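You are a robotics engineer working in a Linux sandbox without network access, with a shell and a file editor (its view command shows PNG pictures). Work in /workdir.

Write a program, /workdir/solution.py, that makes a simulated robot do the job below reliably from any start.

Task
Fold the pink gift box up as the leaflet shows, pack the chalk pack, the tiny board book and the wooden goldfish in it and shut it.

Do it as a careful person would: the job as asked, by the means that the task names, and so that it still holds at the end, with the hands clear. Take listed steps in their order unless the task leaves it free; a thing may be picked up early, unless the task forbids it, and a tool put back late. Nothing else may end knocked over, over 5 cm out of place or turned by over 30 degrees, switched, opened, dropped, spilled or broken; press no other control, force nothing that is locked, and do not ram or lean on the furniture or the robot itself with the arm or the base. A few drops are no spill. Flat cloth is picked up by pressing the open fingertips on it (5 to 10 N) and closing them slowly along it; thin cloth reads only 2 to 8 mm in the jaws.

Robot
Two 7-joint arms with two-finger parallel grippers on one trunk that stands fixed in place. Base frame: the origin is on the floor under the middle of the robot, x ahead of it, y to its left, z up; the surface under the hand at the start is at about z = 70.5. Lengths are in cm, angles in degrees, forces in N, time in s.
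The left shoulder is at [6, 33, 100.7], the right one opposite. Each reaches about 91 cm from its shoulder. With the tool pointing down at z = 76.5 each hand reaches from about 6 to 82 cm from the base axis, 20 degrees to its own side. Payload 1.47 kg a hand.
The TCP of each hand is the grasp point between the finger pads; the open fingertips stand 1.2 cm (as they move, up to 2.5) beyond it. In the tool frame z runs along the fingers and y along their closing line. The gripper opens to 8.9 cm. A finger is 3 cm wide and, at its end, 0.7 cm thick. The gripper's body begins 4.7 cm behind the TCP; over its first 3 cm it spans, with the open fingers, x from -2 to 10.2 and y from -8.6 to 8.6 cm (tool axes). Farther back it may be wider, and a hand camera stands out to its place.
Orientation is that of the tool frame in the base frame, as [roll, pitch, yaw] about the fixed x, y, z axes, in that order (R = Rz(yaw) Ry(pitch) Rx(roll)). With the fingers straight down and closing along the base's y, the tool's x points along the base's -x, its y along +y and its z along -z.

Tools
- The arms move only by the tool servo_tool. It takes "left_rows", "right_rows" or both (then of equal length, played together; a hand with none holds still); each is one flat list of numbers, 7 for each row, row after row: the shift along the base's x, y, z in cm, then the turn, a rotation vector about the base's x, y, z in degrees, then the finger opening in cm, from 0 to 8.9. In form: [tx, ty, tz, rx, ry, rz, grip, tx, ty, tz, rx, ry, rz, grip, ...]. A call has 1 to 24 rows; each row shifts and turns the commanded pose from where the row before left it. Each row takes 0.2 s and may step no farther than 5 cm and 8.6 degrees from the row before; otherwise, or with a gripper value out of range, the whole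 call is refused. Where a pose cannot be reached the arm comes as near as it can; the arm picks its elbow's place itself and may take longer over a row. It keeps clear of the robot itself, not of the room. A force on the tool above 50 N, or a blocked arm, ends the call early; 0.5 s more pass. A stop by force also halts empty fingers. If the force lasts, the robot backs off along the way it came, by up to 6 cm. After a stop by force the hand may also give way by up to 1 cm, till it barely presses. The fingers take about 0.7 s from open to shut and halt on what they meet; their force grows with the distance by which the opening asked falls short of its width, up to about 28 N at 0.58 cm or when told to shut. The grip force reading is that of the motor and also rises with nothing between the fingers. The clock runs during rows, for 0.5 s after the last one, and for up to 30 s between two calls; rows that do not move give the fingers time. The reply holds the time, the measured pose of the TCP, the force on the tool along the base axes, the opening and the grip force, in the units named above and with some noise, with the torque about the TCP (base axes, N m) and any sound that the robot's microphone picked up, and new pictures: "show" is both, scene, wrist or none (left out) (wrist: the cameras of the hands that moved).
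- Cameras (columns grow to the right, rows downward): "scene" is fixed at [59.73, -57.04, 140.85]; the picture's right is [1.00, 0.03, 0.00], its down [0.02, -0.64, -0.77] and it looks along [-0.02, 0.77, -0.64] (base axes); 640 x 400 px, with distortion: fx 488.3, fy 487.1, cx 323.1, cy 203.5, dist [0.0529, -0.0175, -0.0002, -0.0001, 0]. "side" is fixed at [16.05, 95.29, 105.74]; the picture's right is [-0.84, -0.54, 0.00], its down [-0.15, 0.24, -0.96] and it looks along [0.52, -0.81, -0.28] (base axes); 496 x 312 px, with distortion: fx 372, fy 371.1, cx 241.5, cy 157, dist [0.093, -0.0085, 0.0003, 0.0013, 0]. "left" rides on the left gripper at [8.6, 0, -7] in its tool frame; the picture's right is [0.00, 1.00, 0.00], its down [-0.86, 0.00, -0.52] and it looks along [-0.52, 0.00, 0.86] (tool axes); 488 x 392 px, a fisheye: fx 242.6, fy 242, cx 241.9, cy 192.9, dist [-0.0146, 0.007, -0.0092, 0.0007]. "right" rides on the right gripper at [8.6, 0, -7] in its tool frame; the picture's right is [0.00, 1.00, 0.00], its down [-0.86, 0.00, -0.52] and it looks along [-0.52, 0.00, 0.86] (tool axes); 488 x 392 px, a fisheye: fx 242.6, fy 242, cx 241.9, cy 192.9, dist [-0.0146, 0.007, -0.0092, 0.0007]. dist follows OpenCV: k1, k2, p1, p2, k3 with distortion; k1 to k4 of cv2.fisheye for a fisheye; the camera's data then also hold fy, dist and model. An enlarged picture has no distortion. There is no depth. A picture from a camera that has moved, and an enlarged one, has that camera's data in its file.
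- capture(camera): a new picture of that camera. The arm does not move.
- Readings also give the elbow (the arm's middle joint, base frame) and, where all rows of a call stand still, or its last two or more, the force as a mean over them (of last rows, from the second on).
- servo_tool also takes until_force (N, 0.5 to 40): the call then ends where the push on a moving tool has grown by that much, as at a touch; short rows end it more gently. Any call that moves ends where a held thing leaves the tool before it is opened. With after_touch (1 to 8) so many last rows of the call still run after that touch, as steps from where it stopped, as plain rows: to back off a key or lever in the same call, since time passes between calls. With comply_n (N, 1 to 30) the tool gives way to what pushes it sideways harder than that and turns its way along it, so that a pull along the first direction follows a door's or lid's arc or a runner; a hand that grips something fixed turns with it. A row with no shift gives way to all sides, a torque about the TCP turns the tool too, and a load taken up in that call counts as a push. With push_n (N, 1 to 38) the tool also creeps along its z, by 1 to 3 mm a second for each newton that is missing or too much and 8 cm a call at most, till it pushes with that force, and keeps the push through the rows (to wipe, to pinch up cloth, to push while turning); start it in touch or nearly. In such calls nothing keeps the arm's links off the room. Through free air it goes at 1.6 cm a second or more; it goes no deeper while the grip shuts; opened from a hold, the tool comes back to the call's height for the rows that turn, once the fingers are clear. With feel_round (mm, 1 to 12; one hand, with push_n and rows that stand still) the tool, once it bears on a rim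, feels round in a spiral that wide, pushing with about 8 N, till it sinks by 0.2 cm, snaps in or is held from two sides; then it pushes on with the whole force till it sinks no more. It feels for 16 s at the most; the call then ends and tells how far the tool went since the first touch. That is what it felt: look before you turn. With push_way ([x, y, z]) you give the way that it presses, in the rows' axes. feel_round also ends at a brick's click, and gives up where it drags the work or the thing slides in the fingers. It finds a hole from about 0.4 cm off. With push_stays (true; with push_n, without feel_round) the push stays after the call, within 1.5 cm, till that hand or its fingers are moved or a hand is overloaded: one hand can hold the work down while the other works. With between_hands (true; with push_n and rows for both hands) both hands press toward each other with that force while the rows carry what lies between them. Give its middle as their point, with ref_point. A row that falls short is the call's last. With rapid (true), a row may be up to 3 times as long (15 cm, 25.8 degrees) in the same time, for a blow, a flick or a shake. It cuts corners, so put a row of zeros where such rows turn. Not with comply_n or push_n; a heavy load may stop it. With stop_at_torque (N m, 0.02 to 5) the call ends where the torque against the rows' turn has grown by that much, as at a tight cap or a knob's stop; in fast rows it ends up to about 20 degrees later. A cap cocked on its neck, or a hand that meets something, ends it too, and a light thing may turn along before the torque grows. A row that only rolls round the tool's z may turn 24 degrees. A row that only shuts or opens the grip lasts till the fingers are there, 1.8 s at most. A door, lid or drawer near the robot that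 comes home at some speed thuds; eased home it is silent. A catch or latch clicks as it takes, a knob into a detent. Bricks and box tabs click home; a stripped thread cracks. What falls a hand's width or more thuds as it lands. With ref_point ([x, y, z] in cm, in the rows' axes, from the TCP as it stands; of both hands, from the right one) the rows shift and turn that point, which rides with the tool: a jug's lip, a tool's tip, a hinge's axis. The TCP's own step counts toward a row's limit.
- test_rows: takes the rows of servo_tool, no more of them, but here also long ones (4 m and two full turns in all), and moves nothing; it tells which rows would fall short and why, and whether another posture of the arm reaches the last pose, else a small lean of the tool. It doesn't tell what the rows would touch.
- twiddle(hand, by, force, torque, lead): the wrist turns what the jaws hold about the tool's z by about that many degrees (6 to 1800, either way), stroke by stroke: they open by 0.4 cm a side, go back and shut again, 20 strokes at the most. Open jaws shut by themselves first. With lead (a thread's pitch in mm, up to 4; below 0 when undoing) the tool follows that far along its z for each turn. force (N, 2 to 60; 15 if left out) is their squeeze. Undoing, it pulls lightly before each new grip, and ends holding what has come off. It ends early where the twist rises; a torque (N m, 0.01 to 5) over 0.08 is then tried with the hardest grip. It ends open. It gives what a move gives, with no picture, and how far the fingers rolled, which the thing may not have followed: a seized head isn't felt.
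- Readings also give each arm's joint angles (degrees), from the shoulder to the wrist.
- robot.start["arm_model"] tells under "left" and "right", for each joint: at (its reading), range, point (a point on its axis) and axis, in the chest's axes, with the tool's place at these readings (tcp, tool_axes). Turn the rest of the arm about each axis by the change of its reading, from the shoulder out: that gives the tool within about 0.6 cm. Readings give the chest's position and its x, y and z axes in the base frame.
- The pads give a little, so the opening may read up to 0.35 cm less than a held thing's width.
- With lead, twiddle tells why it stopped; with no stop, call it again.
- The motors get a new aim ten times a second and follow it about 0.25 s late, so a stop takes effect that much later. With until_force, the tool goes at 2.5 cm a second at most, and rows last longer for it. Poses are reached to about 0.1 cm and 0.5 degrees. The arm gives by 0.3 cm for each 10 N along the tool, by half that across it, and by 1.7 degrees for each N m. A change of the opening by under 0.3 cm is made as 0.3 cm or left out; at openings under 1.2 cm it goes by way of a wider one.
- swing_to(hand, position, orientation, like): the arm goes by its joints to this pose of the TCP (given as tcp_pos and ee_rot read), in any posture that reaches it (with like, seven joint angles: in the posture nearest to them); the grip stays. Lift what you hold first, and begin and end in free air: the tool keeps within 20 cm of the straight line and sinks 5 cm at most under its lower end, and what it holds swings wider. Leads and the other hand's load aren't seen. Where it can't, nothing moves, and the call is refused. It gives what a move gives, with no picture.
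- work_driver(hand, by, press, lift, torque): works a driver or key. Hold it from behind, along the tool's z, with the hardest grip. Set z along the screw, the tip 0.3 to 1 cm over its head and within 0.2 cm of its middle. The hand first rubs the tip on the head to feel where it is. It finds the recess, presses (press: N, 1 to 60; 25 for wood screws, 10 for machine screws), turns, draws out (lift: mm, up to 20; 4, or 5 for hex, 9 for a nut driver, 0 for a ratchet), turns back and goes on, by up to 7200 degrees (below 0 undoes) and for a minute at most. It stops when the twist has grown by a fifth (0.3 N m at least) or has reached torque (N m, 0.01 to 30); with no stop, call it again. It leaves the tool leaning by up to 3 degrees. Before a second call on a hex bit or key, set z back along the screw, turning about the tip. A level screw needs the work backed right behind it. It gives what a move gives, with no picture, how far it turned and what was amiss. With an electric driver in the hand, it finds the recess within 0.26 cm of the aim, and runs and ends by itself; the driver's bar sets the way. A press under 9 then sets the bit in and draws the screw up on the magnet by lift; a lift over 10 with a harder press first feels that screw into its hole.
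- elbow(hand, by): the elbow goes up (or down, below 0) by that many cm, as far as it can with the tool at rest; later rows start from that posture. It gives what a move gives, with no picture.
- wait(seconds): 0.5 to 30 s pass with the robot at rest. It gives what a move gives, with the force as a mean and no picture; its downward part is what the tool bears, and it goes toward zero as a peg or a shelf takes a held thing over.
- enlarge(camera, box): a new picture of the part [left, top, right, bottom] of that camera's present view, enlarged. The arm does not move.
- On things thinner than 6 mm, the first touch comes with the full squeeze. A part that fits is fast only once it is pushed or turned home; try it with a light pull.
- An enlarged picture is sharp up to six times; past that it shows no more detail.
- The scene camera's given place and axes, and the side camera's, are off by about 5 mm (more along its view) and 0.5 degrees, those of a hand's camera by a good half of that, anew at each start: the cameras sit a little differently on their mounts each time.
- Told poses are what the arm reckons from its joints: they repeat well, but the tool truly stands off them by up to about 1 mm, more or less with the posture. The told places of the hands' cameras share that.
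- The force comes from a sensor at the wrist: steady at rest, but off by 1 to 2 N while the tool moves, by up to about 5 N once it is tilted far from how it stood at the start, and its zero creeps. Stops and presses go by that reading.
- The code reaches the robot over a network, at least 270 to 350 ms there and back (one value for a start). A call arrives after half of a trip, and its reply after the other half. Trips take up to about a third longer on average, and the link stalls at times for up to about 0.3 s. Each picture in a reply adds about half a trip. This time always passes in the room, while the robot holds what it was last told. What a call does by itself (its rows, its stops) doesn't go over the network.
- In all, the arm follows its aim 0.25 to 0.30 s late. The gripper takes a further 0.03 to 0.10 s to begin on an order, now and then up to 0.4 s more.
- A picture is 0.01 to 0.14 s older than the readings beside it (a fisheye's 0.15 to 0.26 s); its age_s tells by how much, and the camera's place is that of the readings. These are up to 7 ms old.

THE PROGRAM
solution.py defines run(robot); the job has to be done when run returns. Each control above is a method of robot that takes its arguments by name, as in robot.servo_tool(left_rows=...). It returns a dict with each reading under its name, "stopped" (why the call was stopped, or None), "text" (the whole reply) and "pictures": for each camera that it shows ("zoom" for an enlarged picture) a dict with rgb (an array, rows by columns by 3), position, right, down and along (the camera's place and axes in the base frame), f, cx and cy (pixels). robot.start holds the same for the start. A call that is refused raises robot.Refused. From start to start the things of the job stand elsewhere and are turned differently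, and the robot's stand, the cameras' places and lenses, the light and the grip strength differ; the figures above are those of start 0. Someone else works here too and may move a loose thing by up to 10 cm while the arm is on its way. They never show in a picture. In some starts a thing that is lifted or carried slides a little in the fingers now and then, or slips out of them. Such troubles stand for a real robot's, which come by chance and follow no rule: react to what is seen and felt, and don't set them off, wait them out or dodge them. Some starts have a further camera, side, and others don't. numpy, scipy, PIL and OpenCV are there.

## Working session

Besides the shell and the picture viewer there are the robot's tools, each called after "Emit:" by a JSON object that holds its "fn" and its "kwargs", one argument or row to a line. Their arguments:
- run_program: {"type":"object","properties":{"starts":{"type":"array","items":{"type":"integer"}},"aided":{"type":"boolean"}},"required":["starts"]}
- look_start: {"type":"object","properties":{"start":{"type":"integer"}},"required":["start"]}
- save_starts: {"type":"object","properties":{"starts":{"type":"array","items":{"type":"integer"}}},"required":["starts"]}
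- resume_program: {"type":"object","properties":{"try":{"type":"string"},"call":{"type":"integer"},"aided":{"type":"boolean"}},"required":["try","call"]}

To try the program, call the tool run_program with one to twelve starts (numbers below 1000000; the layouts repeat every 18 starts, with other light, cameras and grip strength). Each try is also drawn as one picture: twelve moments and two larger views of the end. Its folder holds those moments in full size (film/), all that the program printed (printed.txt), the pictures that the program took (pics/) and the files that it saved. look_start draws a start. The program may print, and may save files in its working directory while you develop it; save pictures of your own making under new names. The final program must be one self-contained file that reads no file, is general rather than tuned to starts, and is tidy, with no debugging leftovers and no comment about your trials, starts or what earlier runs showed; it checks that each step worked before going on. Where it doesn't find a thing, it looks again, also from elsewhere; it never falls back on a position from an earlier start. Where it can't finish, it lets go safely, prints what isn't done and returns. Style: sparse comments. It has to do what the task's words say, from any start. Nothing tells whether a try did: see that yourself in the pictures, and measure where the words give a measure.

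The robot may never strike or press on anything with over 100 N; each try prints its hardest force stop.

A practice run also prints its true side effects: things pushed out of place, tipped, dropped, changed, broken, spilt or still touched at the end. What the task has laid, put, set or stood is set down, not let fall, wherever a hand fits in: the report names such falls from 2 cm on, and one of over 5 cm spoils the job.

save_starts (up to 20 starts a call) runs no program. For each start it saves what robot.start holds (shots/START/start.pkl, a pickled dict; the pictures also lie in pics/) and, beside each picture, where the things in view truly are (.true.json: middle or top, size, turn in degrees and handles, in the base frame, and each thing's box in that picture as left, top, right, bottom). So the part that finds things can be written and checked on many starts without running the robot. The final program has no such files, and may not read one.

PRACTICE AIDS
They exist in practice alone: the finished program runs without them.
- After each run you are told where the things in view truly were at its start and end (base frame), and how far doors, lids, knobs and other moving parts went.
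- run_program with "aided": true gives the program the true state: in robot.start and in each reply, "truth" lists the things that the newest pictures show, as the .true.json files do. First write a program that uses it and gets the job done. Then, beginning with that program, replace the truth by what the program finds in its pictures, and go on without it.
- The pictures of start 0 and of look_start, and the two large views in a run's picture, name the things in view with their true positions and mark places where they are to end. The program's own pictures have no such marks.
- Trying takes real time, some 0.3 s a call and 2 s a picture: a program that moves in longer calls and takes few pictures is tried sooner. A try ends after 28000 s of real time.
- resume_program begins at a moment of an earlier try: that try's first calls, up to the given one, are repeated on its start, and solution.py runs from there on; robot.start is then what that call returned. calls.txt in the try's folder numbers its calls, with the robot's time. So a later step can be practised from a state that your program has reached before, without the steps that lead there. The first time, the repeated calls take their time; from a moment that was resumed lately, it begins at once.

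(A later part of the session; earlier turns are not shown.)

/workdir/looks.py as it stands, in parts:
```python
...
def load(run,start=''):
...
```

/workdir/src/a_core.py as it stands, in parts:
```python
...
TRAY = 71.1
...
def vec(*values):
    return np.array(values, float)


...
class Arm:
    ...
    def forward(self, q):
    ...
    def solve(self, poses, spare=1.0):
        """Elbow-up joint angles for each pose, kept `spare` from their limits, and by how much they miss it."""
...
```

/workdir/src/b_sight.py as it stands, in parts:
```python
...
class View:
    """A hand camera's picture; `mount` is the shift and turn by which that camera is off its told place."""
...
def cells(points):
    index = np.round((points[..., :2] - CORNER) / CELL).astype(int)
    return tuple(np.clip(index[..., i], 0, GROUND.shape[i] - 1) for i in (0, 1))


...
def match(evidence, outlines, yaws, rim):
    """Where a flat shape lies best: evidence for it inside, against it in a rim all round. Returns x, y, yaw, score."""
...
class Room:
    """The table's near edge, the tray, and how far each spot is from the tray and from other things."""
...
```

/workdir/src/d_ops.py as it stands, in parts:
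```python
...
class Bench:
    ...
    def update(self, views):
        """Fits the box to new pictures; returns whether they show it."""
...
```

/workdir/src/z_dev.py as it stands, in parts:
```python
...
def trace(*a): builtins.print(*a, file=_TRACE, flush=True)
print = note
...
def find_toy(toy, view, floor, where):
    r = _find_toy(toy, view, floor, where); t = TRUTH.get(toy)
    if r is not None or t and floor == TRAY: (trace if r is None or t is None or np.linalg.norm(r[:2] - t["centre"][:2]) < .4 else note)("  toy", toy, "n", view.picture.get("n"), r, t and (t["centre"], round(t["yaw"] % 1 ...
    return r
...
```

```bash
cd /workdir; cat lg; cat dry.py; grep -n "pack the" runs/071_start16/log.txt; grep -n "take\|stow\|pack" runs/071_start16/trace.txt | sed -n 1,40p | cut -c1-210
```

```text
#!/bin/bash
cd /workdir; for d in $(ls -d runs/* | tail -${1:-1}); do echo "== $d"; cat $d/log.txt; done
# dry run without physics: python3 dry.py [layouts]
import sys,pickle,json,os,glob
os.makedirs('/tmp/dry%d'%os.getpid(),exist_ok=True)
code=''.join(open(f).read() for f in sorted(glob.glob('/workdir/src/*.py')))
chk=open('/workdir/chk.py').read().split('\n',2)[2]
EDGES=[40.5,40.5,35,45,35,50,45,40.5,40.5,40.5,45,45,40.5,40.5,40.5,40.5,35,45]
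def stack():
    f=sys._getframe(1); names=[]
    while f: names.append(f.f_code.co_name); f=f.f_back
    return names
def one(n):
    G={}; os.chdir('/tmp/dry%d'%os.getpid()); exec(compile(code,'sol','exec'),G); exec(chk,G); np=G['np']; globals().update({k:G[k] for k in 'vec rot Rotation HAND tips_of TABLE Box TOYS PANELS'.split()})
    st=pickle.load(open(f'/workdir/shots/{n}/start.pkl','rb')); T={}; st.pop('truth',None)
    for c in ('scene','left','right'):
        for t in json.load(open(f'/workdir/shots/{n}/pics/000_{c}.true.json'))['things']: T[t['name']]=t
    JOB=G['JOB']; worst={}; G['MODE']['save']=False; TAG={}
    mv=G['Robot'].move
    def move(self,s,way,*a,**k):
        names=stack(); j=JOB[0]; ang=None
        if j.box is not None: ang=dict(j.box.angles)|(j.before if 'enter' in names else {})
        tag=('/'.join([x for x in names if (x in G['Job'].__dict__ or x in G['Bench'].__dict__) and x not in('go','do','work','fold_side')][::-1]),ang,'glide' in names or 'leave' in names or 'enter' in names)
        opts={x:k.pop(x) for x in list(k) if x not in('step','turn','rest','together')}
        if opts or self.queue[-s] and not k.get('together'): self.play()
        n0=len(self.queue[s]); mv(self,s,way,*a,**k)
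        for p in self.queue[s][n0:]: TAG.setdefault(tuple(p[0].round(2)),tag)
        return bool(opts) and self.play(**opts)
    G['Robot'].move=move
    class Fake:
        Refused=KeyError; start=st
        def __init__(s):
            s.p={h:(vec(*st[h+'_tcp_pos']),Rotation.from_euler('xyz',st[h+'_ee_rot'],degrees=True).as_matrix(),8.9) for h in HAND.values()}; s.t=0; s.arms={h:G['Arm'](st,h) for h in HAND.values()}
        def reply(s,stopped=None,text='',show=None):
            r={'t':round(s.t),'stopped':stopped,'text':text}; names=stack(); j=JOB[0]
            if show: r['pictures']={h:dict(st['pictures'][h]) for h in HAND.values()}; s.t+=2
            for h,(p,R,g) in s.p.items():
                if g==0 and 'pinch' in names: f=sys._getframe(1)
                while g==0 and 'pinch' in names:
                    if f.f_code.co_name=='pinch': g=f.f_locals['pose'][2]
                    f=f.f_back
                if g==0 and j.holder and HAND[j.holder]==h and j.held_at.opening: g=j.held_at.pose[2]
                if 'take' in names and g<5 and abs(tips_of((p,R,g))[2]-72)<1: g+=.5
                r.update({h+'_tcp_pos':p,h+'_ee_rot':Rotation.from_matrix(R).as_euler('xyz',degrees=True),h+'_grip_width':g,h+'_wrist_force':[0,0,3],h+'_elbow':[0,0,200],h+'_joint angles':s.arms[h].solve([(p,R)])[0][0] if show else np.zeros(7)})
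            return r
        def servo_tool(s,left_rows=None,right_rows=None,until_force=None,show=None,**k):
            assert not(left_rows and right_rows) or len(left_rows)==len(right_rows)
            names=stack(); stop=None; PP={}
            for h,given in (('left',left_rows),('right',right_rows)):
                if not given: continue
                rows=np.reshape(given,(-1,7)); assert len(rows)<=24
                assert np.linalg.norm(rows[:,:3],axis=1).max()<=5 and np.linalg.norm(rows[:,3:6],axis=1).max()<=8.6 and 0<=rows[:,6].min() and rows[:,6].max()<=8.9,rows
                if until_force==2.5: rows=rows[:int(len(rows)*.48)]; stop='touch'
                P=PP[h]=[]
                for r in rows:
                    p,R,g=s.p[h]; s.p[h]=(p+r[:3],rot(r[3:6])@R,r[6]); P.append(s.p[h])
            dt=np.full(len(rows),.2)
            if until_force: dt=np.maximum(dt,np.linalg.norm(rows[:,:3],axis=1)/2.5)
            s.t+=dt.sum()+.9
            j=JOB[0]; B=j.box
            for h,P in PP.items():
                m=s.arms[h].solve(P)[1]; o='left' if h=='right' else 'right'; tree=None
                for i,q in enumerate(P):
                    who,ang,free=TAG.get(tuple(q[0].round(2)),('?',None,False))
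                    if m[i]>.3: worst[who+' REACH '+h]=min(worst.get(who+' REACH '+h,9),-m[i])
                    if not(CHECK and B is not None and j.room is not None and i%2==0): continue
                    loc=lambda q:(B.local(q[0]),B.axes.T@q[1],q[2])
                    if tree is None or o in PP: tree=G['cKDTree'](np.concatenate(list(G['hand_pts'](loc(PP[o][i] if o in PP else s.p[o])).values()))[::3])
                    pts=np.concatenate(list(G['hand_pts'](loc(q)).values()))[::3]; near=pts[(abs(pts[:,0]-8)<22)&(abs(pts[:,1])<24)&(pts[:,2]<25)]
                    D={'hands':tree.query(pts)[0].min()-1}
                    if not any(w in who for w in('take','stow','put_back')): D['room']=j.room.clearance(B.point(pts)).min()+.5
                    if len(near) and free and ang and ('leave' not in who or np.linalg.norm(tips_of(loc(q))*[1,1,1])>22): D.update({k:G['dist'](near,k,ang) for k in PANELS})
                    for k,d in D.items():
                        key=who+' '+h[0]+' '+k
                        if d<.6: worst[key]=min(worst.get(key,9),d)
            return s.reply(stop,show=show)
        def swing_to(s,hand,position,orientation,like): s.p[hand]=(vec(*position),Rotation.from_euler('xyz',orientation,degrees=True).as_matrix(),s.p[hand][2]); return s.reply()
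        def wait(s,seconds): s.t+=seconds; return s.reply()
    J=G['Job']; stowed=set()
    def spot(self,toy,view): self.toys[toy]=vec(*T[toy]['centre'][:2],T[toy]['yaw'],*TOYS[toy][:2]); return self.toys[toy]
    J.spot_toy=spot; so=J.stow
    def stow(self,toy,*a): so(self,toy,*a); stowed.add(toy)
    J.stow=stow
    G['find_toy']=lambda toy,*a: vec(*JOB[0].box.point(vec(.7,G['SLOTS'][toy][0],0))[:2],0,*TOYS[toy][:2]) if toy in stowed else None
    ss=J.lock_side
    def lock_side(self,s,f): ss(self,s,f); self.seated.add(s); self.box.angles.update({HAND[s] + " top": 90, HAND[s] + " inner": 90, "back": 89})
    J.lock_side=lock_side
    def upd(self,views): self.before={}; return True
    G['_update']=upd
    tp=G['true_place'](T); G['find_blank']=lambda v: tp; G['_calibrate']=lambda *a:0
    def rinit(self,views,place):
        self.edge=EDGES[n%18]; t=([t for t in T.values() if 'tray' in t['name']]+[dict(centre=[55,-21],yaw=90,size=[27,20])])[0]; self.tray=vec(*t['centre'][:2],t['yaw'],1)
        tray=G['footprint']([G['rectangle'](*t['size'][:2])],self.tray,.3); self.from_tray=G['distance_to'](tray)-G['distance_to'](~tray); m=tray&False
        for t in T.values():
            if 'gift' in t['name'] or 'tray' in t['name'] or t['name'] in TOYS or 'size' not in t or max(t['size'][:2])>40: continue
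            if 'leaflet' in t['name'] and not LEAF: continue
            m|=G['footprint']([G['rectangle'](*t['size'][:2])],vec(*t['centre'][:2],t['yaw']))
        self.from_things=G['distance_to'](m)
    G['Room'].__init__=rinit
    G['run'](Fake()); G['_LOG'].close()
    L=open('log.txt').read().split('\n')
    print('==',n,tp.round(),'edge',EDGES[n%18]); print('\n'.join(l for l in L if VERB or not l.startswith((' look','#','calib','survey'))).strip())
    print('; '.join('%s %.1f'%kv for kv in worst.items()))
CHECK='-c' in sys.argv; VERB='-v' in sys.argv; LEAF=True
for n in [int(a) for a in sys.argv[1:] if a[0]!='-']: one(n)
52:# pack the chalk pack 0 n 228 t 679.1
57:pack the chalk pack: the right hand can't reach
60:# pack the chalk pack 1 n 258 t 766.3
69:pack the chalk pack: the fingers don't get hold of the chalk pack
72:# pack the chalk pack 2 n 294 t 860.7
81:pack the chalk pack: the fingers don't get hold of the chalk pack
84:# pack the chalk pack 3 n 332 t 959.3
93:pack the chalk pack: the fingers don't get hold of the chalk pack
8:  toy chalk pack n 2 None ([47.8, -29.0, 71.9], 82)
11:  toy chalk pack n 2 [ 48.16 -28.88  82.23   7.71   4.27] ([47.8, -29.0, 71.9], 82)
22:     14 t41 fold_front/bring/drag/take_along:1208 L0 [8.41 8.37 0.29] F[-2  0 12] w7.13 R6 [-16.01 -20.18  27.52] F[0 0 0] w8.88 q[58,-8,-5,128,7,44,126]   
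23:     15 t46 fold_front/bring/drag/take_along:1208 L18 [ 1.68 -3.31  0.24] F[ 2  4 12] w7.13 q[40,24,-28,137,28,23,90] {'push_n': 12}  
117:     103 t324 fold_ears/steady/bring/take_along:1208 L0 [-5.44  4.22  3.26] F[0 0 1] w0.28 R6 [ 3.4  -8.07 27.81] F[ 0  0 -1] w8.88 q[54,22,-17,88,24,63,113]   
137:     119 t377 fold_ears/steady/bring/take_along:1208 L0 [-5.73  4.02  3.19] F[0 0 1] w0.28 R4 [ -2.84 -12.2   27.47] F[ 0  1 -1] w8.88 q[46,7,3,110,10,47,118]   
204:     187 t574 raise_side/steady/bring/take_along:1208 L3 [-5.34 15.07 27.84] F[0 0 0] w8.88 q[-6,-20,-5,135,18,60,100] R0 [-5.72 -3.96  2.22] F[1 1 4] w0.28   
238:# pack the chalk pack 0 n 228 t 679.1
240:     229 t683 pack/bring/ease:1116 L3 [-5.6   4.03  3.16] F[0 0 1] w0.28 q[-1,16,-8,138,50,43,39]   
241:     230 t685 pack/bring/take_along:1208 L0 [-5.61  4.02  3.16] F[0 0 1] w0.28 R3 [ -8.36 -14.35  27.39] F[ 0  1 -1] w8.83 q[84,11,-40,107,22,52,103]   
242:     231 t687 pack/bring/look/views:987 L6 [-5.74  4.02  3.14] F[0 0 1] w0.28 q[2,10,-4,147,60,36,41] R6 [-7.09 -9.84 27.42] F[ 0  1 -1] w8.83 q[84,11,-40,107,22,52,103]   
244:     233 t691 pack/let_go/leave:979 L11 [-5.52 19.04 11.96] F[0 1 1] w4.00 q[-11,0,-18,140,33,57,45]   
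245:     234 t694 pack:1597 L7 [ 5.05  9.02 27.76] F[0 0 1] w8.88 q[0,6,-6,106,16,78,55]   
246:     235 t700 pack/take/views:987 R24 [ -5.3  -50.44   9.31] F[ 0  0 -1] w6.68 q[120,-22,-110,133,-39,50,-36]   
247:     236 t702 pack/take/views:987 R4 [ -5.28 -50.49   7.62] F[ 0  1 -1] w6.68 q[124,-26,-113,132,-45,51,-39]   
248:  toy chalk pack n 236 [ 47.88 -28.95  81.87   8.27   4.28] ([47.8, -29.0, 71.9], 82)
249:     237 t704 pack/take:1505 R3 [ -5.62 -50.57   3.63] F[ 0  0 -1] w5.84 q[130,-30,-121,133,-52,47,-34]   
250:     238 t706 pack/take:1505 R6 [ -5.62 -50.61   1.44] F[ 0  1 -1] w5.84 q[133,-34,-125,132,-56,46,-31] {'until_force': 5}  
251:     239 t708 pack/take:1510 R7 [ -5.63 -50.66   1.22] F[0 1 0] w4.20 q[133,-34,-125,132,-56,46,-31]   
252:     240 t714 pack/stow:1528 R22 [ -0.97 -27.1    4.43] F[ 1  1 -1] w4.20 q[152,-50,-113,120,-72,51,-105]   
253:     241 t716 pack/stow/views:987 L2 [ 5.08  8.83 27.76] F[0 0 1] w8.88 q[0,6,-6,106,16,78,55]   
255:   ! 243 pack/stow:1535 ['right hand out of reach, approached as far as the arm can: row 11 (row 11: joint 1 at its end (1 is at the shoulder); short by 0.8']
256:     243 t721 pack/stow:1535 R19 [-0.98 -9.87  8.26] F[ 1  1 -1] w4.20 q[175,-80,-92,94,-90,86,-96]   
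257:     244 t726 pack/put_back:1551 R24 [ -7.25 -63.     9.02] F[ 0  1 -1] w4.20 q[93,-77,-84,132,-83,93,-42]   
258:     245 t728 pack/put_back:1551 R2 [ -7.28 -63.33   8.9 ] F[ 1  0 -1] w4.20 q[94,-77,-84,131,-82,94,-38]   
259:     246 t732 pack/put_back:1551 R18 [ -7.3  -63.35   1.81] F[ 1  0 -1] w4.20 q[95,-80,-94,131,-91,88,-36] {'until_force': 4}  
260:pack the chalk pack: the right hand can't reach
274:# pack the chalk pack 1 n 258 t 766.3
275:     259 t773 pack/take/views:987 R23 [ -5.71 -50.49   7.6 ] F[ 0  1 -1] w6.64 q[13,10,-3,136,-15,38,-61]   
276:  toy chalk pack n 259 None ([47.4, -41.8, 71.3], 82)
277:     260 t779 pack/take/seek_toy/views:987 R24 [ -7.67 -53.    25.5 ] F[ 1  1 -1] w8.44 q[1,-19,-5,137,13,55,80]   
278:     261 t782 pack/take/seek_toy/views:987 R6 [ -8.28 -53.97  25.85] F[ 1  1 -1] w8.83 q[-3,-20,-4,138,18,56,103]   
279:  toy chalk pack n 261 [ 75.62 -43.75 180.     9.25   6.  ] ([47.4, -41.8, 71.3], 82)
280:     262 t786 pack/take/views:987 R16 [ 20.14 -68.1    7.05] F[ 1  1 -1] w6.72 q[0,50,-13,75,16,46,162]   
281:  toy chalk pack n 262 [ 75.12 -43.88 180.     9.25   6.25] ([47.4, -41.8, 71.3], 82)
282:     263 t788 pack/take:1505 R3 [ 19.7  -68.09   3.  ] F[ 0  1 -1] w5.75 q[0,53,-13,77,18,42,161]   
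283:     264 t790 pack/take:1505 R6 [ 19.78 -68.13   2.72] F[1 1 0] w5.80 q[0,54,-13,76,18,42,161] {'until_force': 5} STOP 
284:     265 t792 pack/take/views:987 R8 [ 19.63 -68.16   6.96] F[ 1  1 -1] w6.57 q[0,50,-14,77,17,46,161]   
285:  toy chalk pack n 265 [ 75.25 -43.88 180.     9.5    6.25] ([47.4, -41.8, 71.3], 82)
286:     266 t794 pack/take:1505 R3 [ 19.85 -68.12   2.99] F[ 1  1 -1] w5.84 q[0,54,-14,76,18,43,161]   
```

```bash
cd /workdir; cut -c1-200 runs/071_start5/log.txt | tail -42
```

```text
   swing 31 look:1056 left [-111   -6  113    0   -4   -1    3]
# lift the lid 0 n 32 t 95.7
  plan FOR_BACK 1 [52.25 28.   12.  ] lack [0.] [0.5] 7.4s
 look 5 n 39 [57.4 30.3 -7.4] d [-0.1 -0.6 -0.3] front=90(90) err [-0.01  0.34 -0.22]  0.1s
 look 6 n 42 [52.4 28.  12.3] d [0.1 0.  0.3]  err [-0.01  0.33 -0.05]  0.1s
 look 7 n 49 [52.6 28.3 12. ] d [ 0.2  0.2 -0.3] front=82(82) err [-0.19  0.16 -0.14]  0.2s
 look 8 n 59 [52.5 28.2 13. ] d [-0.1 -0.1  1. ] lid=13(13) err [-0.12  0.27 -0.37]  0.3s
# lift the back wall 0 n 59 t 179.6
 look 9 n 67 [52.5 28.1 12.9] d [-0.  -0.1 -0.1]  err [-0.13  0.2  -0.22]  0.2s
 look 10 n 73 [52.5 28.1 12.7] d [ 0.1  0.  -0.3] back=23(23) lid=22(20) err [-0.17  0.22 -0.35]  0.6s
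# fold the back wall 0 n 73 t 225.8
  plan FOR_BACK 1 None lack [0.] [1.] 6.7s
 look 11 n 82 [52.5 27.9 13.1] d [-0.  -0.2  0.5]  err [-0.11  0.24 -0.42]  0.2s
   ! 83 push_back:1299 ['left hand out of reach, approached as far as the arm can: row 17 (row 17: the arm is stretched; short by 0.6 cm and 3.0 degrees)']
fold the back wall: the left hand can't reach
   ! 84 retreat/leave:979 ['left hand out of reach, approached as far as the arm can: row 1 (row 1: the arm is stretched; short by 1.0 cm and 0.0 degrees)']
 look 12 n 90 [52.3 27.6 13. ] d [-0.2 -0.4 -0.1] back=22 lid=21 err [-0.12  0.16 -0.14]  2.3s
# fold the back wall 1 n 90 t 276.1
  plan FOR_BACK 1 [52.25 24.   12.  ] lack [0.] [0.] 8.6s
 look 13 n 95 [52.3 27.7 13.2] d [-0.   0.1  0.1] front=90(90) err [-0.04  0.27  0.04]  0.2s
 look 14 n 98 [52.2 24.  12. ] d [-0.  0. -0.]  err [-0.06  0.24  0.08]  0.2s
 look 15 n 105 [52.3 24.2 12. ] d [0.1 0.2 0. ] front=83(82) err [-0.16  0.22 -0.28]  0.4s
   ! 106 push_back:1299 ['left hand out of reach, approached as far as the arm can: row 17 (row 17: the arm is stretched; short by 1.2 cm and 7.0 degrees)']
fold the back wall: the left hand can't reach
   ! 107 retreat/leave:979 ['left hand out of reach, approached as far as the arm can: row 1 (row 1: the arm is stretched; short by 1.1 cm and 0.0 degrees)']
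 look 16 n 113 [52.1 23.9 12. ] d [-0.2 -0.3 -0. ] back=22 lid=19 err [-0.1   0.24 -0.25]  2.7s
# fold the back wall 2 n 113 t 348.8
  plan FOR_BACK 1 None lack [0.] [0.] 8.6s
 look 17 n 119 [52.2 24.1 12. ] d [ 0.1  0.2 -0. ]  err [-0.18  0.2  -0.36]  0.3s
   ! 120 push_back:1299 ['left hand out of reach, approached as far as the arm can: row 17 (row 17: the arm is stretched; short by 1.2 cm and 7.0 degrees)']
fold the back wall: the left hand can't reach
   ! 121 retreat/leave:979 ['left hand out of reach, approached as far as the arm can: row 2 (row 2: the arm is stretched; short by 2.0 cm and 0.0 degrees)']
 look 18 n 127 [52.  23.8 11.9] d [-0.2 -0.3 -0.1] back=22 lid=19 err [-0.06  0.22 -0.08]  2.6s
# fold the back wall 3 n 127 t 395.7
  plan FOR_BACK 1 None lack [0.] [0.] 11.5s
 look 19 n 133 [52.2 24.1 12.1] d [0.2 0.2 0.2]  err [-0.06  0.25 -0.24]  0.3s
   ! 134 push_back:1299 ['left hand out of reach, approached as far as the arm can: row 16 (row 16: the arm is stretched; short by 0.9 cm and 5.0 degrees)']
fold the back wall: the left hand can't reach
   ! 135 retreat/leave:979 ['left hand out of reach, approached as far as the arm can: row 4 (row 4: the arm is stretched; short by 1.1 cm and 0.0 degrees)']
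 look 20 n 141 [52.  23.7 12.1] d [-0.2 -0.3 -0. ] back=22 lid=19 err [-0.08  0.22  0.05]  2.6s
exit
END n 141 t 445.8
```

```bash
cd /workdir; cat > wander.py <<'E'
import sys,re,pickle,glob
G={}; exec(open('src/a_core.py').read(),G); np=G['np']
for d in sys.argv[2:]:
    room,model=pickle.load(open(d+'/room.pkl','rb')); A={h[0].upper():G['Arm'](model,h) for h in('left','right')}
    print('==',d); last={'L':0,'R':0}
    for l in open(d+'/trace.txt'):
        if 'swing' in l or 'elbow' in l: print(l.strip()[:150]); continue
        m=re.match(r'\s+(\d+) t(\d+) (\S+)',l)
        if not m: continue
        for h,q in re.findall(r'([LR])\d+ \[[^\]]*\] F\[[^\]]*\] w[-\d.]+ q(\[[^\]]*\])',l):
            q=np.array(eval(q),float); p,R,pts,_=A[h].forward(q[None]); n,miss=A[h].solve([(p[0],R[0])]); dev=np.abs(n[0]-q).max()
            sag=A[h].forward(n)[2][0,3,2]-pts[0,3,2]
            if dev>float(sys.argv[1]) and abs(dev-last[h])>8 or last[h]>float(sys.argv[1])>dev: print(m[1],m[2],m[3][:40],h,q.astype(int),n[0].round().astype(int),'dev %.0f sag %.1f'%(dev,sag)); last[h]=dev
E
python3 wander.py 30 runs/071_start0 runs/071_start7 runs/071_start16 | cut -c1-170
```

```text
== runs/071_start0
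57 144 prise_lid/hold_down:1078 R [35 67 30 66 13 29 20] [51 63  4 63 48 37  4] dev 35 sag 1.2
75 193 lift_back/hold_down:1078 R [ 13  70  53  81 -26  26 -92] [  47   53    4   78   54   35 -137] dev 80 sag 6.4
82 214 lift_back/leave:979 L [-55  21  31 114  26  58 -88] [-27  19   0 113  37  63 -95] dev 31 sag 0.4
83 220 lift_back/leave:979 L [-48  32  27 103  23  57 -64] [-26  29   1 102  37  63 -73] dev 26 sag 0.6
elbow 88 push_back/hold_down/holds/let_go/leave:979 right 8 [ -9  61  61 102 -25  27 -97] [  24   38   22  100   45   33 -142] 2.1s
89 237 push_back/hold_down/holds/let_go:1131 R [  23   38   22  100   44   33 -142] [  39   36    2   98   58   40 -149] dev 20 sag 0.4
96 258 push_back:1299 L [-39  42  36  91  -5  52   4] [-11  36   0  90  23  55 -13] dev 36 sag 1.6
97 263 push_back:1299 L [-60 -17  46 140  38  59 -26] [-12 -12   0 141  25  53 -16] dev 48 sag 0.7
98 269 push_back:1299 L [-64  17  55 142  -7  33  10] [ -7  10   0 142  18  34  -9] dev 57 sag 0.9
101 286 push_back/leave:979 L [-39  29  46  82 -13 100  20] [-5 22  0 82  3 99  7] dev 46 sag 1.2
102 290 look/views:987 L [-62 -37  25 143  34  74  80] [-30 -33  -1 145  19  66  94] dev 32 sag 1.1
115 321 square_lid/pinch:1089 L [-57  -9  47 129   9  48  81] [ -9  -6   0 129   0  48  88] dev 48 sag 0.2
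120 343 look/views:987 L [-66 -25  34 133  34  71  79] [-26 -20   0 134  20  64  91] dev 40 sag 0.9
124 350 fold_ears/steady/bring/look/views:987 R [ 71  57 -15  78  51  23 125] [ 56  55   5  81  19  16 143] dev 32 sag 0.7
126 356 fold_ears/steady/clamp/holds/let_go/leav R [ 70  23 -14 118  56  18 110] [ 52  22   5 120  42  13 119] dev 19 sag 0.2
134 384 fold_ears/leave:979 R [ 80  72 -33  61 165  -5 -51] [ 75  66 -22  89  20 -22  85] dev 145 sag 2.4
135 389 fold_ears/leave:979 R [ 89  31 -36 115 150  18 -49] [ 48  32   3 131  -6 -37  87] dev 156 sag -0.8
136 394 fold_ears/leave:979 R [ 79  53 -21  88 144   9 -36] [ 57  52   1 106  -1 -27  91] dev 145 sag 0.0
139 406 look/views:987 R [ 46  62  61  27 126 -76 -49] [ 57  16   0 103   8  35 113] dev 162 sag 15.2
swing 141 retreat:1149 right [  10  -47  -60   78 -119  113  162]
142 413 retreat:1149 R [ 57  16   0 103   8  36 113] [ 57  16   0 103   8  36 113] dev 0 sag 0.0
144 418 retreat/let_go/leave:979 L [-64  32  31 100   5  74  41] [-38  28   0  99  19  77  30] dev 31 sag 0.8
154 442 fold_ears/steady/bring/take_along:1208 L [-64 -34  32 140  37  69  89] [-25 -28   0 142  18  60 105] dev 39 sag 1.5
159 460 fold_ears/leave:979 L [-106   60   66  147   22    4  -40] [-38  23   3 139  92  50 -82] dev 70 sag 12.1
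160 466 fold_ears/leave:979 L [-108   49   61  134   20   33  -34] [-49  26   1 129  66  60 -64] dev 60 sag 6.9
elbow 162 fold_ears/leave:979 left 5 [-120   40   68  132   21   47  -32] [-95  22  42 129  45  59 -49] 1.7s
163 475 fold_ears/leave:979 L [-84  29  43 142  55  36 -57] [-42  22   1 140  71  52 -66] dev 42 sag 1.5
166 487 look/views:987 L [-92 -49  49 138  53  85  75] [-26 -28   0 142  19  60 104] dev 66 sag 6.4
swing 168 look:1056 left [ 66  20 -49   4 -34 -25  29]
169 492 look:1056 L [-26 -28   0 142  19  61 103] [-26 -28   0 142  19  61 103] dev 0 sag -0.0
197 581 lock_side:1374 L [   0   18  -16  141  150   20 -156] [-34  29   8 157 -16 -43  -8] dev 166 sag -3.2
211 604 lock_side/leave:979 L [  -5   -3  -27  149  101   16 -123] [ -33   -3    1  149  101   17 -122] dev 28 sag 0.0
227 645 raise_side:1350 R [22 65 30 70 16 38  3] [ 39  61   3  68  48  46 -11] dev 32 sag 1.3
230 655 raise_side/leave:979 R [33 56 26 74 16 26 15] [48 53  3 72 45 32  0] dev 29 sag 0.9
237 681 lock_side:1374 R [ 75  68 -28  68   7  12  53] [ 62  64 -10  66 -35  15  79] dev 42 sag 1.4
253 710 lock_side/leave:979 R [ 88  46 -40 103  -4  10  50] [ 58  38  -6  98 -59  22  87] dev 55 sag 2.5
255 714 look/views:987 R [ 76  44 -33  62  32  65 116] [ 57  40   0  63   6  61 127] dev 33 sag 1.1
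267 748 pack/stow:1528 R [ 45  40 -20  98  28  39 -10] [27 38  0 99  8 36  3] dev 20 sag 0.6
320 911 fold_wing/leave:979 R [   8   33   33  118  136   31 -170] [ -9  58  46 126 -31 -38 -31] dev 167 sag -9.8
322 922 fold_wing/leave:979 R [ 104   59  -79  140  141   89 -122] [  22   16    7  134  120   47 -153] dev 86 sag 12.6
elbow 323 fold_wing/leave:979 right 13 [ 104   59  -79  140  141   89 -122] [  69   20  -42  136  123   59 -146] 1.8s
324 929 fold_wing/let_go:1126 R [ 86  11 -37 107  19  49 115] [ 51   9   0 107  10  48 121] dev 37 sag 0.2
328 939 fold_wing/bring/clamp/pinch:1089 R [ 60  32 -27  91  56  51  96] [ 38  29   1  93  40  43 104] dev 28 sag 0.7
339 978 fold_wing/let_go:1126 L [-60 -31  35 138  45  73  56] [-17 -25   0 140  28  61  70] dev 43 sag 1.4
340 980 fold_wing/let_go:1126 L [-62 -41  43 139  46  75  86] [ -7 -28   0 142  18  58 109] dev 55 sag 3.6
350 1007 bend_flap/pinch:1089 L [-70  44  43 105  43  86  49] [-36  35   1 103  61 103  38] dev 42 sag 2.4
353 1020 bend_flap/leave:979 L [-84  55  56 127  45  64 -54] [-32  34   1 124  73  96 -70] dev 55 sag 6.9
354 1026 bend_flap/leave:979 L [-84  47  46 108  38  87  -2] [-46  36   1 105  58 106 -16] dev 45 sag 3.2
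elbow 355 bend_flap/leave:979 left 3 [-84  47  46 108  38  87  -2] [-66  39  24 106  50  97 -10] 1.4s
360 1039 shut/bring/look/views:987 R [ 86  45 -43 109 -96   5 144] [102  57 -57 121 -22 -12  85] dev 74 sag -4.6
362 1044 shut/tuck/back_up/let_go/leave:979 R [  93   17  -53  134 -115   11  144] [  48   10   -6  136 -112   21  134] dev 47 sag 0.9
364 1049 shut/tuck/back_up/look/views:987 R [104   9 -58 113  22  48 111] [ 49   5   0 114  11  46 118] dev 58 sag 0.2
swing 367 shut/tuck/back_up/look:1056 right [-56  -4  59   1 -11  -2   7]
368 1054 shut/tuck/back_up/look:1056 R [ 48   5   0 113  11  46 119] [ 48   5   0 113  11  46 119] dev 0 sag 0.0
370 1061 shut/tuck/back_up/now_holding/look/views L [-38  64  37  74  17  84 -32] [-15  58   1  72  45  94 -46] dev 36 sag 2.2
== runs/071_start7
3 14 survey/views:987 R [ -1  34  48 101 -21  41 126] [ 40  25   0 101  16  40 102] dev 48 sag 2.1
13 38 fold_front/bring/drag/take_along:1208 R [-12 -21  56 129  33  51 106] [ 49 -11   0 131   9  45 123] dev 61 sag 1.4
swing 18 fold_front/bring/look:1056 right [ 62  -9 -67   0  21   0 -14]
19 52 fold_front/bring/look:1056 R [ 48   7   1 110  10  48 119] [ 49   7   0 110  10  48 119] dev 1 sag -0.0
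107 324 fold_ears/leave:979 R [ 34  48  13  96 156  16 -99] [ 31  56  11 110 -19 -37  70] dev 175 sag -3.8
108 329 fold_ears/leave:979 R [ -6  25  40 124 104  21 -55] [ 24  20   8 125 107  32 -50] dev 32 sag 1.0
109 335 fold_ears/leave:979 R [ 13  45  35 107 123   8 -74] [ -2  57  43 124 -13 -21  45] dev 136 sag -4.7
111 343 fold_ears/leave:979 R [-20  24  60 131  97  10 -47] [ 31  13   4 132 102  27 -42] dev 56 sag 1.7
116 357 fold_ears/steady/clamp/pinch:1089 R [ 12  33  36 114  13  19 116] [ 44  28   3 111  47  27  93] dev 34 sag 1.2
129 406 look/views:987 L [-53 -33  39 138  40  69  91] [ -6 -25   0 140  18  58 109] dev 47 sag 2.0
134 426 square_lid/leave:979 L [-41  32  56 104 -25  70 118] [  6  20   0 105   2  65  99] dev 56 sag 2.4
144 449 raise_side:1350 L [-59  32  32 123  25  48 -43] [-29  28   1 121  43  56 -55] dev 31 sag 1.0
148 460 raise_side/leave:979 L [-60  10  46 139  53  41 -49] [-16   7   1 138  60  46 -53] dev 45 sag 0.2
151 473 look/views:987 L [-71 -38  52 133  49  75  86] [ -6 -21   0 136  19  57 110] dev 65 sag 4.1
swing 153 look:1056 left [ 64  17 -52   3 -30 -18  24]
154 478 look:1056 L [ -8 -21   1 137  19  57 110] [ -7 -21   0 137  19  57 110] dev 1 sag -0.0
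155 484 lock_side:1374 L [ 31  27 -55 145 115  61 -99] [ -29   16    5  143  110   41 -107] dev 60 sag 1.9
157 490 lock_side:1374 L [  52   19  -51  145  135   33 -108] [-43  30  30 156 -20 -41  13] dev 155 sag -3.5
159 495 lock_side:1374 L [  68   36  -55  139  154   19 -120] [ 11  29  -4 155   9 -43   3] dev 145 sag 1.2
173 518 lock_side/leave:979 L [ 113   12 -118  152  131   11 -124] [ -6  -1 -18 168 -26 -29   9] dev 157 sag 0.2
175 523 look/views:987 L [ 108   38 -127  133   49   75   86] [ -6 -21   0 136  18  57 110] dev 127 sag 4.2
swing 177 look:1056 left [-114  -58  127    3  -30  -18   24]
178 530 look:1056 L [ -7 -20   0 136  19  57 110] [ -7 -20   0 136  19  57 110] dev 0 sag -0.0
189 560 raise_side:1350 R [-10  53  46 110   7  18   6] [ 28  40   4 105  64  36 -30] dev 57 sag 4.3
194 579 raise_side/leave:979 R [-19  36  56 126  10   3  12] [ 33  22   4 119  76  23 -34] dev 66 sag 3.3
elbow 195 raise_side/leave:979 right 3 [-19  36  56 126  10   3  12] [  4  26  34 120  62  13 -27] 1.9s
196 584 look/views:987 R [ 37  17  10  97   9  52 110] [ 46  17   0  97  13  52 108] dev 10 sag 0.0
198 593 lock_side:1374 R [ 18  46  29 123  17 -39  17] [ 39  42   1 124  -2 -37  48] dev 31 sag 1.3
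200 599 lock_side:1374 R [ 94  64 -47  97  64   8  13] [ 72  49 -31 100 -44   2  98] dev 108 sag 6.1
202 604 lock_side:1374 R [ 99  72 -56  96  54  17  23] [ 58  47 -10  95 -65  22 104] dev 119 sag 10.0
222 637 lock_side/leave:979 R [111  48 -62 126  51   8  12] [ 46  20  -3 122 -77  23 107] dev 128 sag 8.0
elbow 224 lock_side/leave:979 right 8 [111  48 -62 126  51   8  12] [ 78  24 -37 124 -63  13 100] 3.2s
225 644 look/views:987 R [ 59  18 -16  96  19  54 104] [ 45  17   0  96  13  53 108] dev 16 sag 0.1
283 812 fold_wing/leave:979 R [  -3   38   41  114  117   28 -162] [-29  78  74 125  10 -20 -92] dev 107 sag -16.2
284 818 fold_wing/leave:979 R [  43   32    2  113  165   32 -172] [ 37  47   5 120 -13 -53  -1] dev 178 sag -5.9
285 821 fold_wing/leave:979 R [  28   20   -7  128  107   56 -146] [  18   20    4  128  106   53 -147] dev 11 sag 0.0
315 926 look/views:987 L [-40 -30  31 139  35  65  96] [ -3 -26   0 141  18  58 110] dev 37 sag 1.1
360 994 shut/look/views:987 L [-28 -20  20 133  27  65  89] [ -5 -19   0 134  20  62  95] dev 23 sag 0.2
366 1005 shut/press_lid:1440 L [-22   0  39 142   0  38  97] [ 17   0   0 142   0  38  97] dev 39 sag 0.0
374 1018 look/go_to_look:1000 L [-25 -22  17 136  27  64  89] [ -6 -21   0 137  20  61  95] dev 19 sag 0.2
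== runs/071_start16
3 15 survey/views:987 L [ 32  11 -54 120  26  67  40] [-20   7   0 121  17  64  47] dev 54 sag 0.3
3 15 survey/views:987 R [ 10  55  56  70 -27  68  82] [42 42  0 70 20 66 59] dev 56 sag 4.0
swing 4 survey:1017 right [ 32 -13 -55   1  47  -2 -23]
5 19 survey:1017 R [42 42  1 71 19 66 59] [42 42  0 71 20 66 59] dev 1 sag -0.0
6 22 survey/views:987 L [ 17 -40 -31 146  -5  60 124] [-19 -34  -1 145  18  63 104] dev 36 sag 2.0
10 35 fold_front/bring/drag/hold_down:1080 L [ 21  31 -28 126  29  30  71] [ -9  27   0 127   0  26  92] dev 30 sag 1.0
19 52 fold_front/hold_down/holds/let_go/leave: L [ 50   3 -41 137   3  41 108] [  9   2   0 137   0  41 110] dev 41 sag 0.0
33 96 prise_lid/hold_down/holds/let_go/leave:9 L [ 30  10 -61 140  52  64 -56] [-30   5   0 141  45  58 -51] dev 61 sag 0.4
39 115 prise_lid/hold_down/now_holding/look/vie L [  3 -53   5 158  17  62 103] [ 11 -53  -1 158  11  61 108] dev 8 sag 0.1
75 228 push_back:1299 L [-14  14  31 140   9  27  22] [ 18  12   1 139  23  29  12] dev 32 sag 0.2
78 246 push_back/leave:979 L [-7 27 24 80  1 97 30] [11 25  0 80  9 98 24] dev 24 sag 0.3
89 275 square_lid/pinch:1089 L [-25 -24  41 142  13  45 110] [ 18 -18   0 142 -10  45 128] dev 43 sag 1.1
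94 298 look/views:987 L [-21 -58  23 156  36  71  87] [ 12 -53  -1 158  11  60 109] dev 33 sag 2.1
98 310 fold_ears/steady/bring/clamp/pinch:1089 L [-14 -13  14 161  56  40  55] [  0 -13   0 161  53  38  57] dev 14 sag 0.0
107 337 fold_ears/leave:979 R [ 38  35  -1 118 119  34 -31] [-18  64  53 129  -7 -21  53] dev 126 sag -10.8
108 343 fold_ears/leave:979 R [104  67 -53 100 167   9 -31] [ 77  54 -21 117  27 -37  87] dev 140 sag 4.6
109 348 fold_ears/leave:979 R [132  40 -77 142 154  28 -30] [ 51  21  -2 155   5 -50  87] dev 149 sag 3.8
elbow 110 fold_ears/leave:979 right 4 [132  40 -77 142 154  28 -30] [125  28 -72 140 162  24 -47] 1.6s
113 364 fold_ears/leave:979 R [135  30 -74 139 151  16 -29] [ 61  15  -3 156  12 -39  90] dev 139 sag 2.3
114 367 look/views:987 R [ 88  40 -69  84  56  78  98] [ 41  22   0  87  17  61 117] dev 69 sag 4.0
swing 116 look:1056 right [-47 -19  69   3 -39 -17  19]
117 373 look:1056 R [ 40  22   0  87  17  62 118] [ 40  22   0  87  17  62 118] dev 0 sag 0.0
130 413 fold_ears/leave:979 L [-58  34  44 137  81  31 -78] [-19  25   4 137  92  50 -79] dev 40 sag 2.1
131 419 fold_ears/leave:979 L [-58  31  32 129  55  48 -56] [-29  27   1 128  67  60 -62] dev 31 sag 0.9
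132 420 fold_ears/leave:979 L [-63  21  30 127  50  61 -50] [-35  19   1 126  58  68 -55] dev 29 sag 0.4
136 439 look/views:987 L [-64 -40  47 136  47  77  82] [ -4 -25   0 139  18  59 106] dev 60 sag 4.0
swing 138 look:1056 left [ 59  14 -47   3 -28 -17  23]
139 444 look:1056 L [ -6 -25   1 140  19  59 105] [ -5 -25   0 140  18  59 106] dev 1 sag -0.0
162 521 lock_side:1374 L [  21   21  -42  145  111   54 -102] [ -25   16    5  144  108   41 -107] dev 47 sag 0.7
164 528 lock_side:1374 L [  38   13  -34  146  138   29 -116] [-42  31  34 158 -19 -42  10] dev 157 sag -4.6
182 563 look/views:987 L [ 114   39 -129  134   49   76   84] [ -2 -22   0 137  19  58 108] dev 129 sag 4.3
swing 184 look:1056 left [-116  -61  129    3  -30  -18   24]
185 570 look:1056 L [ -3 -22   0 137  19  58 108] [ -3 -22   0 137  19  58 108] dev 0 sag -0.0
203 625 raise_side/leave:979 R [ 40  32  15 108  69   4 -13] [ 24  35  31 113  37  -3  11] dev 32 sag -0.6
204 628 raise_side/leave:979 R [ 22  20  22 124  86   9 -37] [ 34  19   9 124  89  13 -37] dev 13 sag 0.2
207 639 lock_side:1374 R [ 85  53 -48 126 -18 -39 100] [ 56  41  -8 127  14 -38  50] dev 50 sag 3.8
211 650 lock_side:1374 R [ 83  54 -35  97 -26  18  88] [ 59  48  -6  93 -63  31 109] dev 37 sag 2.1
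225 675 lock_side/leave:979 R [104  30 -56 127 -38  14  93] [ 54  19  -2 123 -72  32 114] dev 54 sag 2.2
227 679 look/views:987 R [ 84  20 -40  98  25  52 110] [ 49  16   0  99   8  49 120] dev 40 sag 0.6
235 700 pack/take/views:987 R [ 120  -22 -110  133  -39   50  -36] [  9   7   0 135 -12  41 -55] dev 111 sag 1.9
237 704 pack/take:1505 R [ 130  -30 -121  133  -52   47  -34] [  9  15   0 136 -18  33 -58] dev 121 sag 2.9
244 726 pack/put_back:1551 R [ 93 -77 -84 132 -83  93 -42] [ -7   5   0 139 -17  36 -81] dev 100 sag 21.6
elbow 249 retreat/leave:979 right 16 [ 97 -68 -64 117 -64 108 -41] [ 47 -14 -48 123 -21  70 -73] 2.1s
250 741 retreat:1145 R [ 47 -14 -48 123 -21  70 -73] [ -5  -9   0 124 -10  67 -82] dev 52 sag 0.5
252 750 look/views:987 R [ 47  -1  -7 118  13  52  91] [ 40  -1   0 118  13  52  91] dev 7 sag -0.0
293 861 look_inside/views:987 R [  37   44   30   78  -38   58 -108] [  58   40    0   80  -14   52 -120] dev 30 sag 1.2
295 868 pack/take/views:987 R [  2  21   7 113  -7  34 -29] [  9  21   0 113  -3  34 -32] dev 7 sag 0.0
297 877 pack/take/views:987 R [ 12  54 -32  75  35  50 153] [ -9  49   0  77   2  44 170] dev 33 sag 1.7
326 942 look/views:987 R [ 40   4 -11 112  15  54 115] [ 29   4   0 112  14  54 116] dev 11 sag 0.0
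334 972 pack/take/views:987 R [ 17  51 -36  78  38  52  95] [ -8  45   0  80   3  45 113] dev 36 sag 2.0
335 975 pack/take/views:987 R [ 19  59 -44  73  48  56 147] [ -9  49   0  76   3  46 168] dev 45 sag 3.3
364 1038 look/views:987 R [ 54   4 -26 112  16  55 115] [ 29   4   0 112  14  55 117] dev 26 sag 0.0
```

```bash
cd /workdir; ls runs/071_start16/pics | sed -n '1,400p' | tr '\n' ' ' | cut -c1-1800; echo; grep -h "toy " runs/0[4-7]*/trace.txt | grep -v None | awk '{$1="";print}' | sed -E 's/ n [0-9]+//' | python3 -c "
import sys,re,numpy as np
T={'chalk pack':(7.5,4.2),'wooden goldfish':(6.7,3.6),'tiny board book':(5.2,5.2)}
D={k:[] for k in T}
for l in sys.stdin:
    m=re.match(r'\s*([a-z ]+) \[([^\]]*)\]',l); v=list(map(float,m[2].split())); k=m[1]
    D[k].append((abs(np.log(v[3]/(T[k][0]+.3)))+abs(np.log(v[4]/(T[k][1]+.3))),v[3],v[4]))
for k in D: print(k,[ '%.2f(%.1f,%.1f)'%x for x in sorted(set(D[k]))][::-1][:14],len(D[k]))
"
```

```text
000_left.json 000_left.png 000_right.json 000_right.png 000_scene.json 000_scene.png 000_side.json 000_side.png 003_left.json 003_left.png 003_right.json 003_right.png 004_left.json 004_left.png 004_right.json 004_right.png 008_left.json 008_left.png 008_right.json 008_right.png 010_scene.json 010_scene.png 016_right.json 016_right.png 018_scene.json 018_scene.png 022_right.json 022_right.png 023_scene.json 023_scene.png 033_right.json 033_right.png 034_scene.json 034_scene.png 041_right.json 041_right.png 043_scene.json 043_scene.png 052_left.json 052_left.png 054_scene.json 054_scene.png 066_left.json 066_left.png 067_scene.json 067_scene.png 075_left.json 075_left.png 077_scene.json 077_scene.png 083_left.json 083_left.png 085_scene.json 085_scene.png 093_left.json 093_left.png 094_scene.json 094_scene.png 103_left.json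 103_left.png 104_scene.json 104_scene.png 111_left.json 111_left.png 112_scene.json 112_scene.png 120_left.json 120_left.png 121_scene.json 121_scene.png 128_right.json 128_right.png 129_scene.json 129_scene.png 131_left.json 131_left.png 131_right.json 131_right.png 132_scene.json 132_scene.png 142_right.json 142_right.png 144_scene.json 144_scene.png 149_left.json 149_left.png 149_right.json 149_right.png 150_scene.json 150_scene.png 155_left.json 155_left.png 156_scene.json 156_scene.png 166_left.json 166_left.png 167_scene.json 167_scene.png 176_left.json 176_left.png 177_scene.json 177_scene.png 179_left.json 179_left.png 179_right.json 179_right.png 180_scene.json 180_scene.png 192_left.json 192_left.png 193_scene.json 193_scene.png 195_scene.json 195_scene.png 197_scene.json 197_scene.png 199_scene.json 199_scene.png 201_scene.json 201_scene.png 203_scene.json 203_scene.png 205_scene.json 205_scene.png 207_scene.json 207_scene.png 209_scene.jso

chalk pack ['0.54(9.2,6.5)', '0.53(9.5,6.2)', '0.50(9.2,6.2)', '0.46(9.2,6.0)', '0.20(8.2,3.9)', '0.19(8.2,3.9)', '0.19(8.1,3.9)', '0.17(8.2,4.0)', '0.16(7.4,4.0)', '0.14(8.0,4.0)', '0.14(8.1,4.0)', '0.14(7.6,4.0)', '0.14(7.6,4.0)', '0.13(8.2,4.2)'] 67
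wooden goldfish ['0.26(6.5,3.2)', '0.23(7.6,3.4)', '0.23(7.5,3.3)', '0.22(7.2,3.2)', '0.20(7.5,3.4)', '0.18(7.5,3.5)', '0.17(6.8,3.4)', '0.15(7.3,3.5)', '0.15(7.6,3.7)', '0.14(6.8,3.5)', '0.14(7.2,3.5)', '0.14(7.3,3.5)', '0.12(6.8,3.5)', '0.12(7.2,4.2)'] 35
tiny board book ['0.16(6.3,5.4)', '0.16(5.2,5.0)', '0.15(5.1,5.1)', '0.15(6.0,5.2)', '0.15(5.2,5.1)', '0.15(5.1,5.1)', '0.14(6.0,5.2)', '0.14(6.0,5.2)', '0.13(5.2,5.2)', '0.13(6.2,5.4)', '0.12(5.2,5.1)', '0.12(5.2,5.2)', '0.12(5.2,5.2)', '0.12(5.2,5.2)'] 29
```

```bash
cd /workdir; ls runs/071_start16/pics/*right.png | tr '\n' ' ' | sed 's#runs/071_start16/pics/##g'; echo; grep -n "views" runs/071_start16/calls.txt | head -3; grep -n "wrist" runs/071_start16/calls.txt | awk '{print $1,$2,$3,$4,$5}' | sed -n 24,40p; cat mont.py | head -20
```

```text
000_right.png 003_right.png 004_right.png 008_right.png 016_right.png 022_right.png 033_right.png 041_right.png 128_right.png 131_right.png 142_right.png 149_right.png 179_right.png 220_right.png 226_right.png 237_right.png 260_right.png 264_right.png 269_right.png 286_right.png 290_right.png 292_right.png 294_right.png 295_right.png 298_right.png 301_right.png 304_right.png 308_right.png 311_right.png 314_right.png 323_right.png 327_right.png 331_right.png 334_right.png 337_right.png 340_right.png 343_right.png 346_right.png 350_right.png 353_right.png 362_right.png 366_right.png 370_right.png 373_right.png 376_right.png 379_right.png 382_right.png 385_right.png 388_right.png 392_right.png 401_right.png 405_right.png 
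import sys,cv2,numpy as np
# mont.py out scale cols [crop x0,y0,x1,y1|-] files...
out,sc,cols,crop=sys.argv[1],float(sys.argv[2]),int(sys.argv[3]),sys.argv[4]
ims=[]
for f in sys.argv[5:]:
    im=cv2.imread(f)
    if crop!='-':
        x0,y0,x1,y1=map(int,crop.split(',')); im=im[y0:y1,x0:x1]
    im=(255*(im/255.)**0.65).astype(np.uint8)
    im=cv2.resize(im,None,fx=sc,fy=sc,interpolation=cv2.INTER_CUBIC)
    cv2.putText(im,f.split('/')[-1][:-4],(3,12),0,.4,(0,255,255)); ims.append(im)
h=max(i.shape[0] for i in ims); w=max(i.shape[1] for i in ims)
ims=[np.pad(i,((0,h-i.shape[0]),(0,w-i.shape[1]),(0,0))) for i in ims]
while len(ims)%cols: ims.append(ims[0]*0)
cv2.imwrite(out,np.vstack([np.hstack(ims[i:i+cols]) for i in range(0,len(ims),cols)]))
```

```bash
cd /workdir; P=runs/071_start16/pics; python3 mont.py v.png 1 3 - $P/290_right.png $P/292_right.png $P/294_right.png
cat > toytest.py <<'E'
import sys,json,pickle,glob
G={}; exec(''.join(open(f).read() for f in sorted(glob.glob('src/[a-e]_*.py'))),G); globals().update(G)
d=sys.argv[1]; room=Room.__new__(Room); room.__dict__.update(pickle.load(open(d+'/room.pkl','rb'))[0])
for n in sys.argv[2:]:
    j=json.load(open(f'{d}/pics/{n}_right.json')); j['rgb']=cv2.imread(f'{d}/pics/{n}_right.png')[...,::-1]
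    j={k:np.array(v) if isinstance(v,list) else v for k,v in j.items()}
    j.setdefault('f',j.get('fx'))
    v=View(j,np.zeros(6),None)
    print(n,find_toy('chalk pack',v,TRAY,room.from_things>-1),room.from_things[cells(vec(47.4,-41.8))],room.from_things[cells(vec(75,-44))])
cv2.imwrite('/tmp/things.png',np.uint8(np.clip(room.from_things*20,0,255)))
E
python3 toytest.py runs/071_start16 290 292 294
```

```text
290 None 0.899225 11.639923
292 None 0.899225 11.639923
294 [72.06250763  1.31249952 45.          7.2478447   5.30330086] 0.899225 11.639923
```

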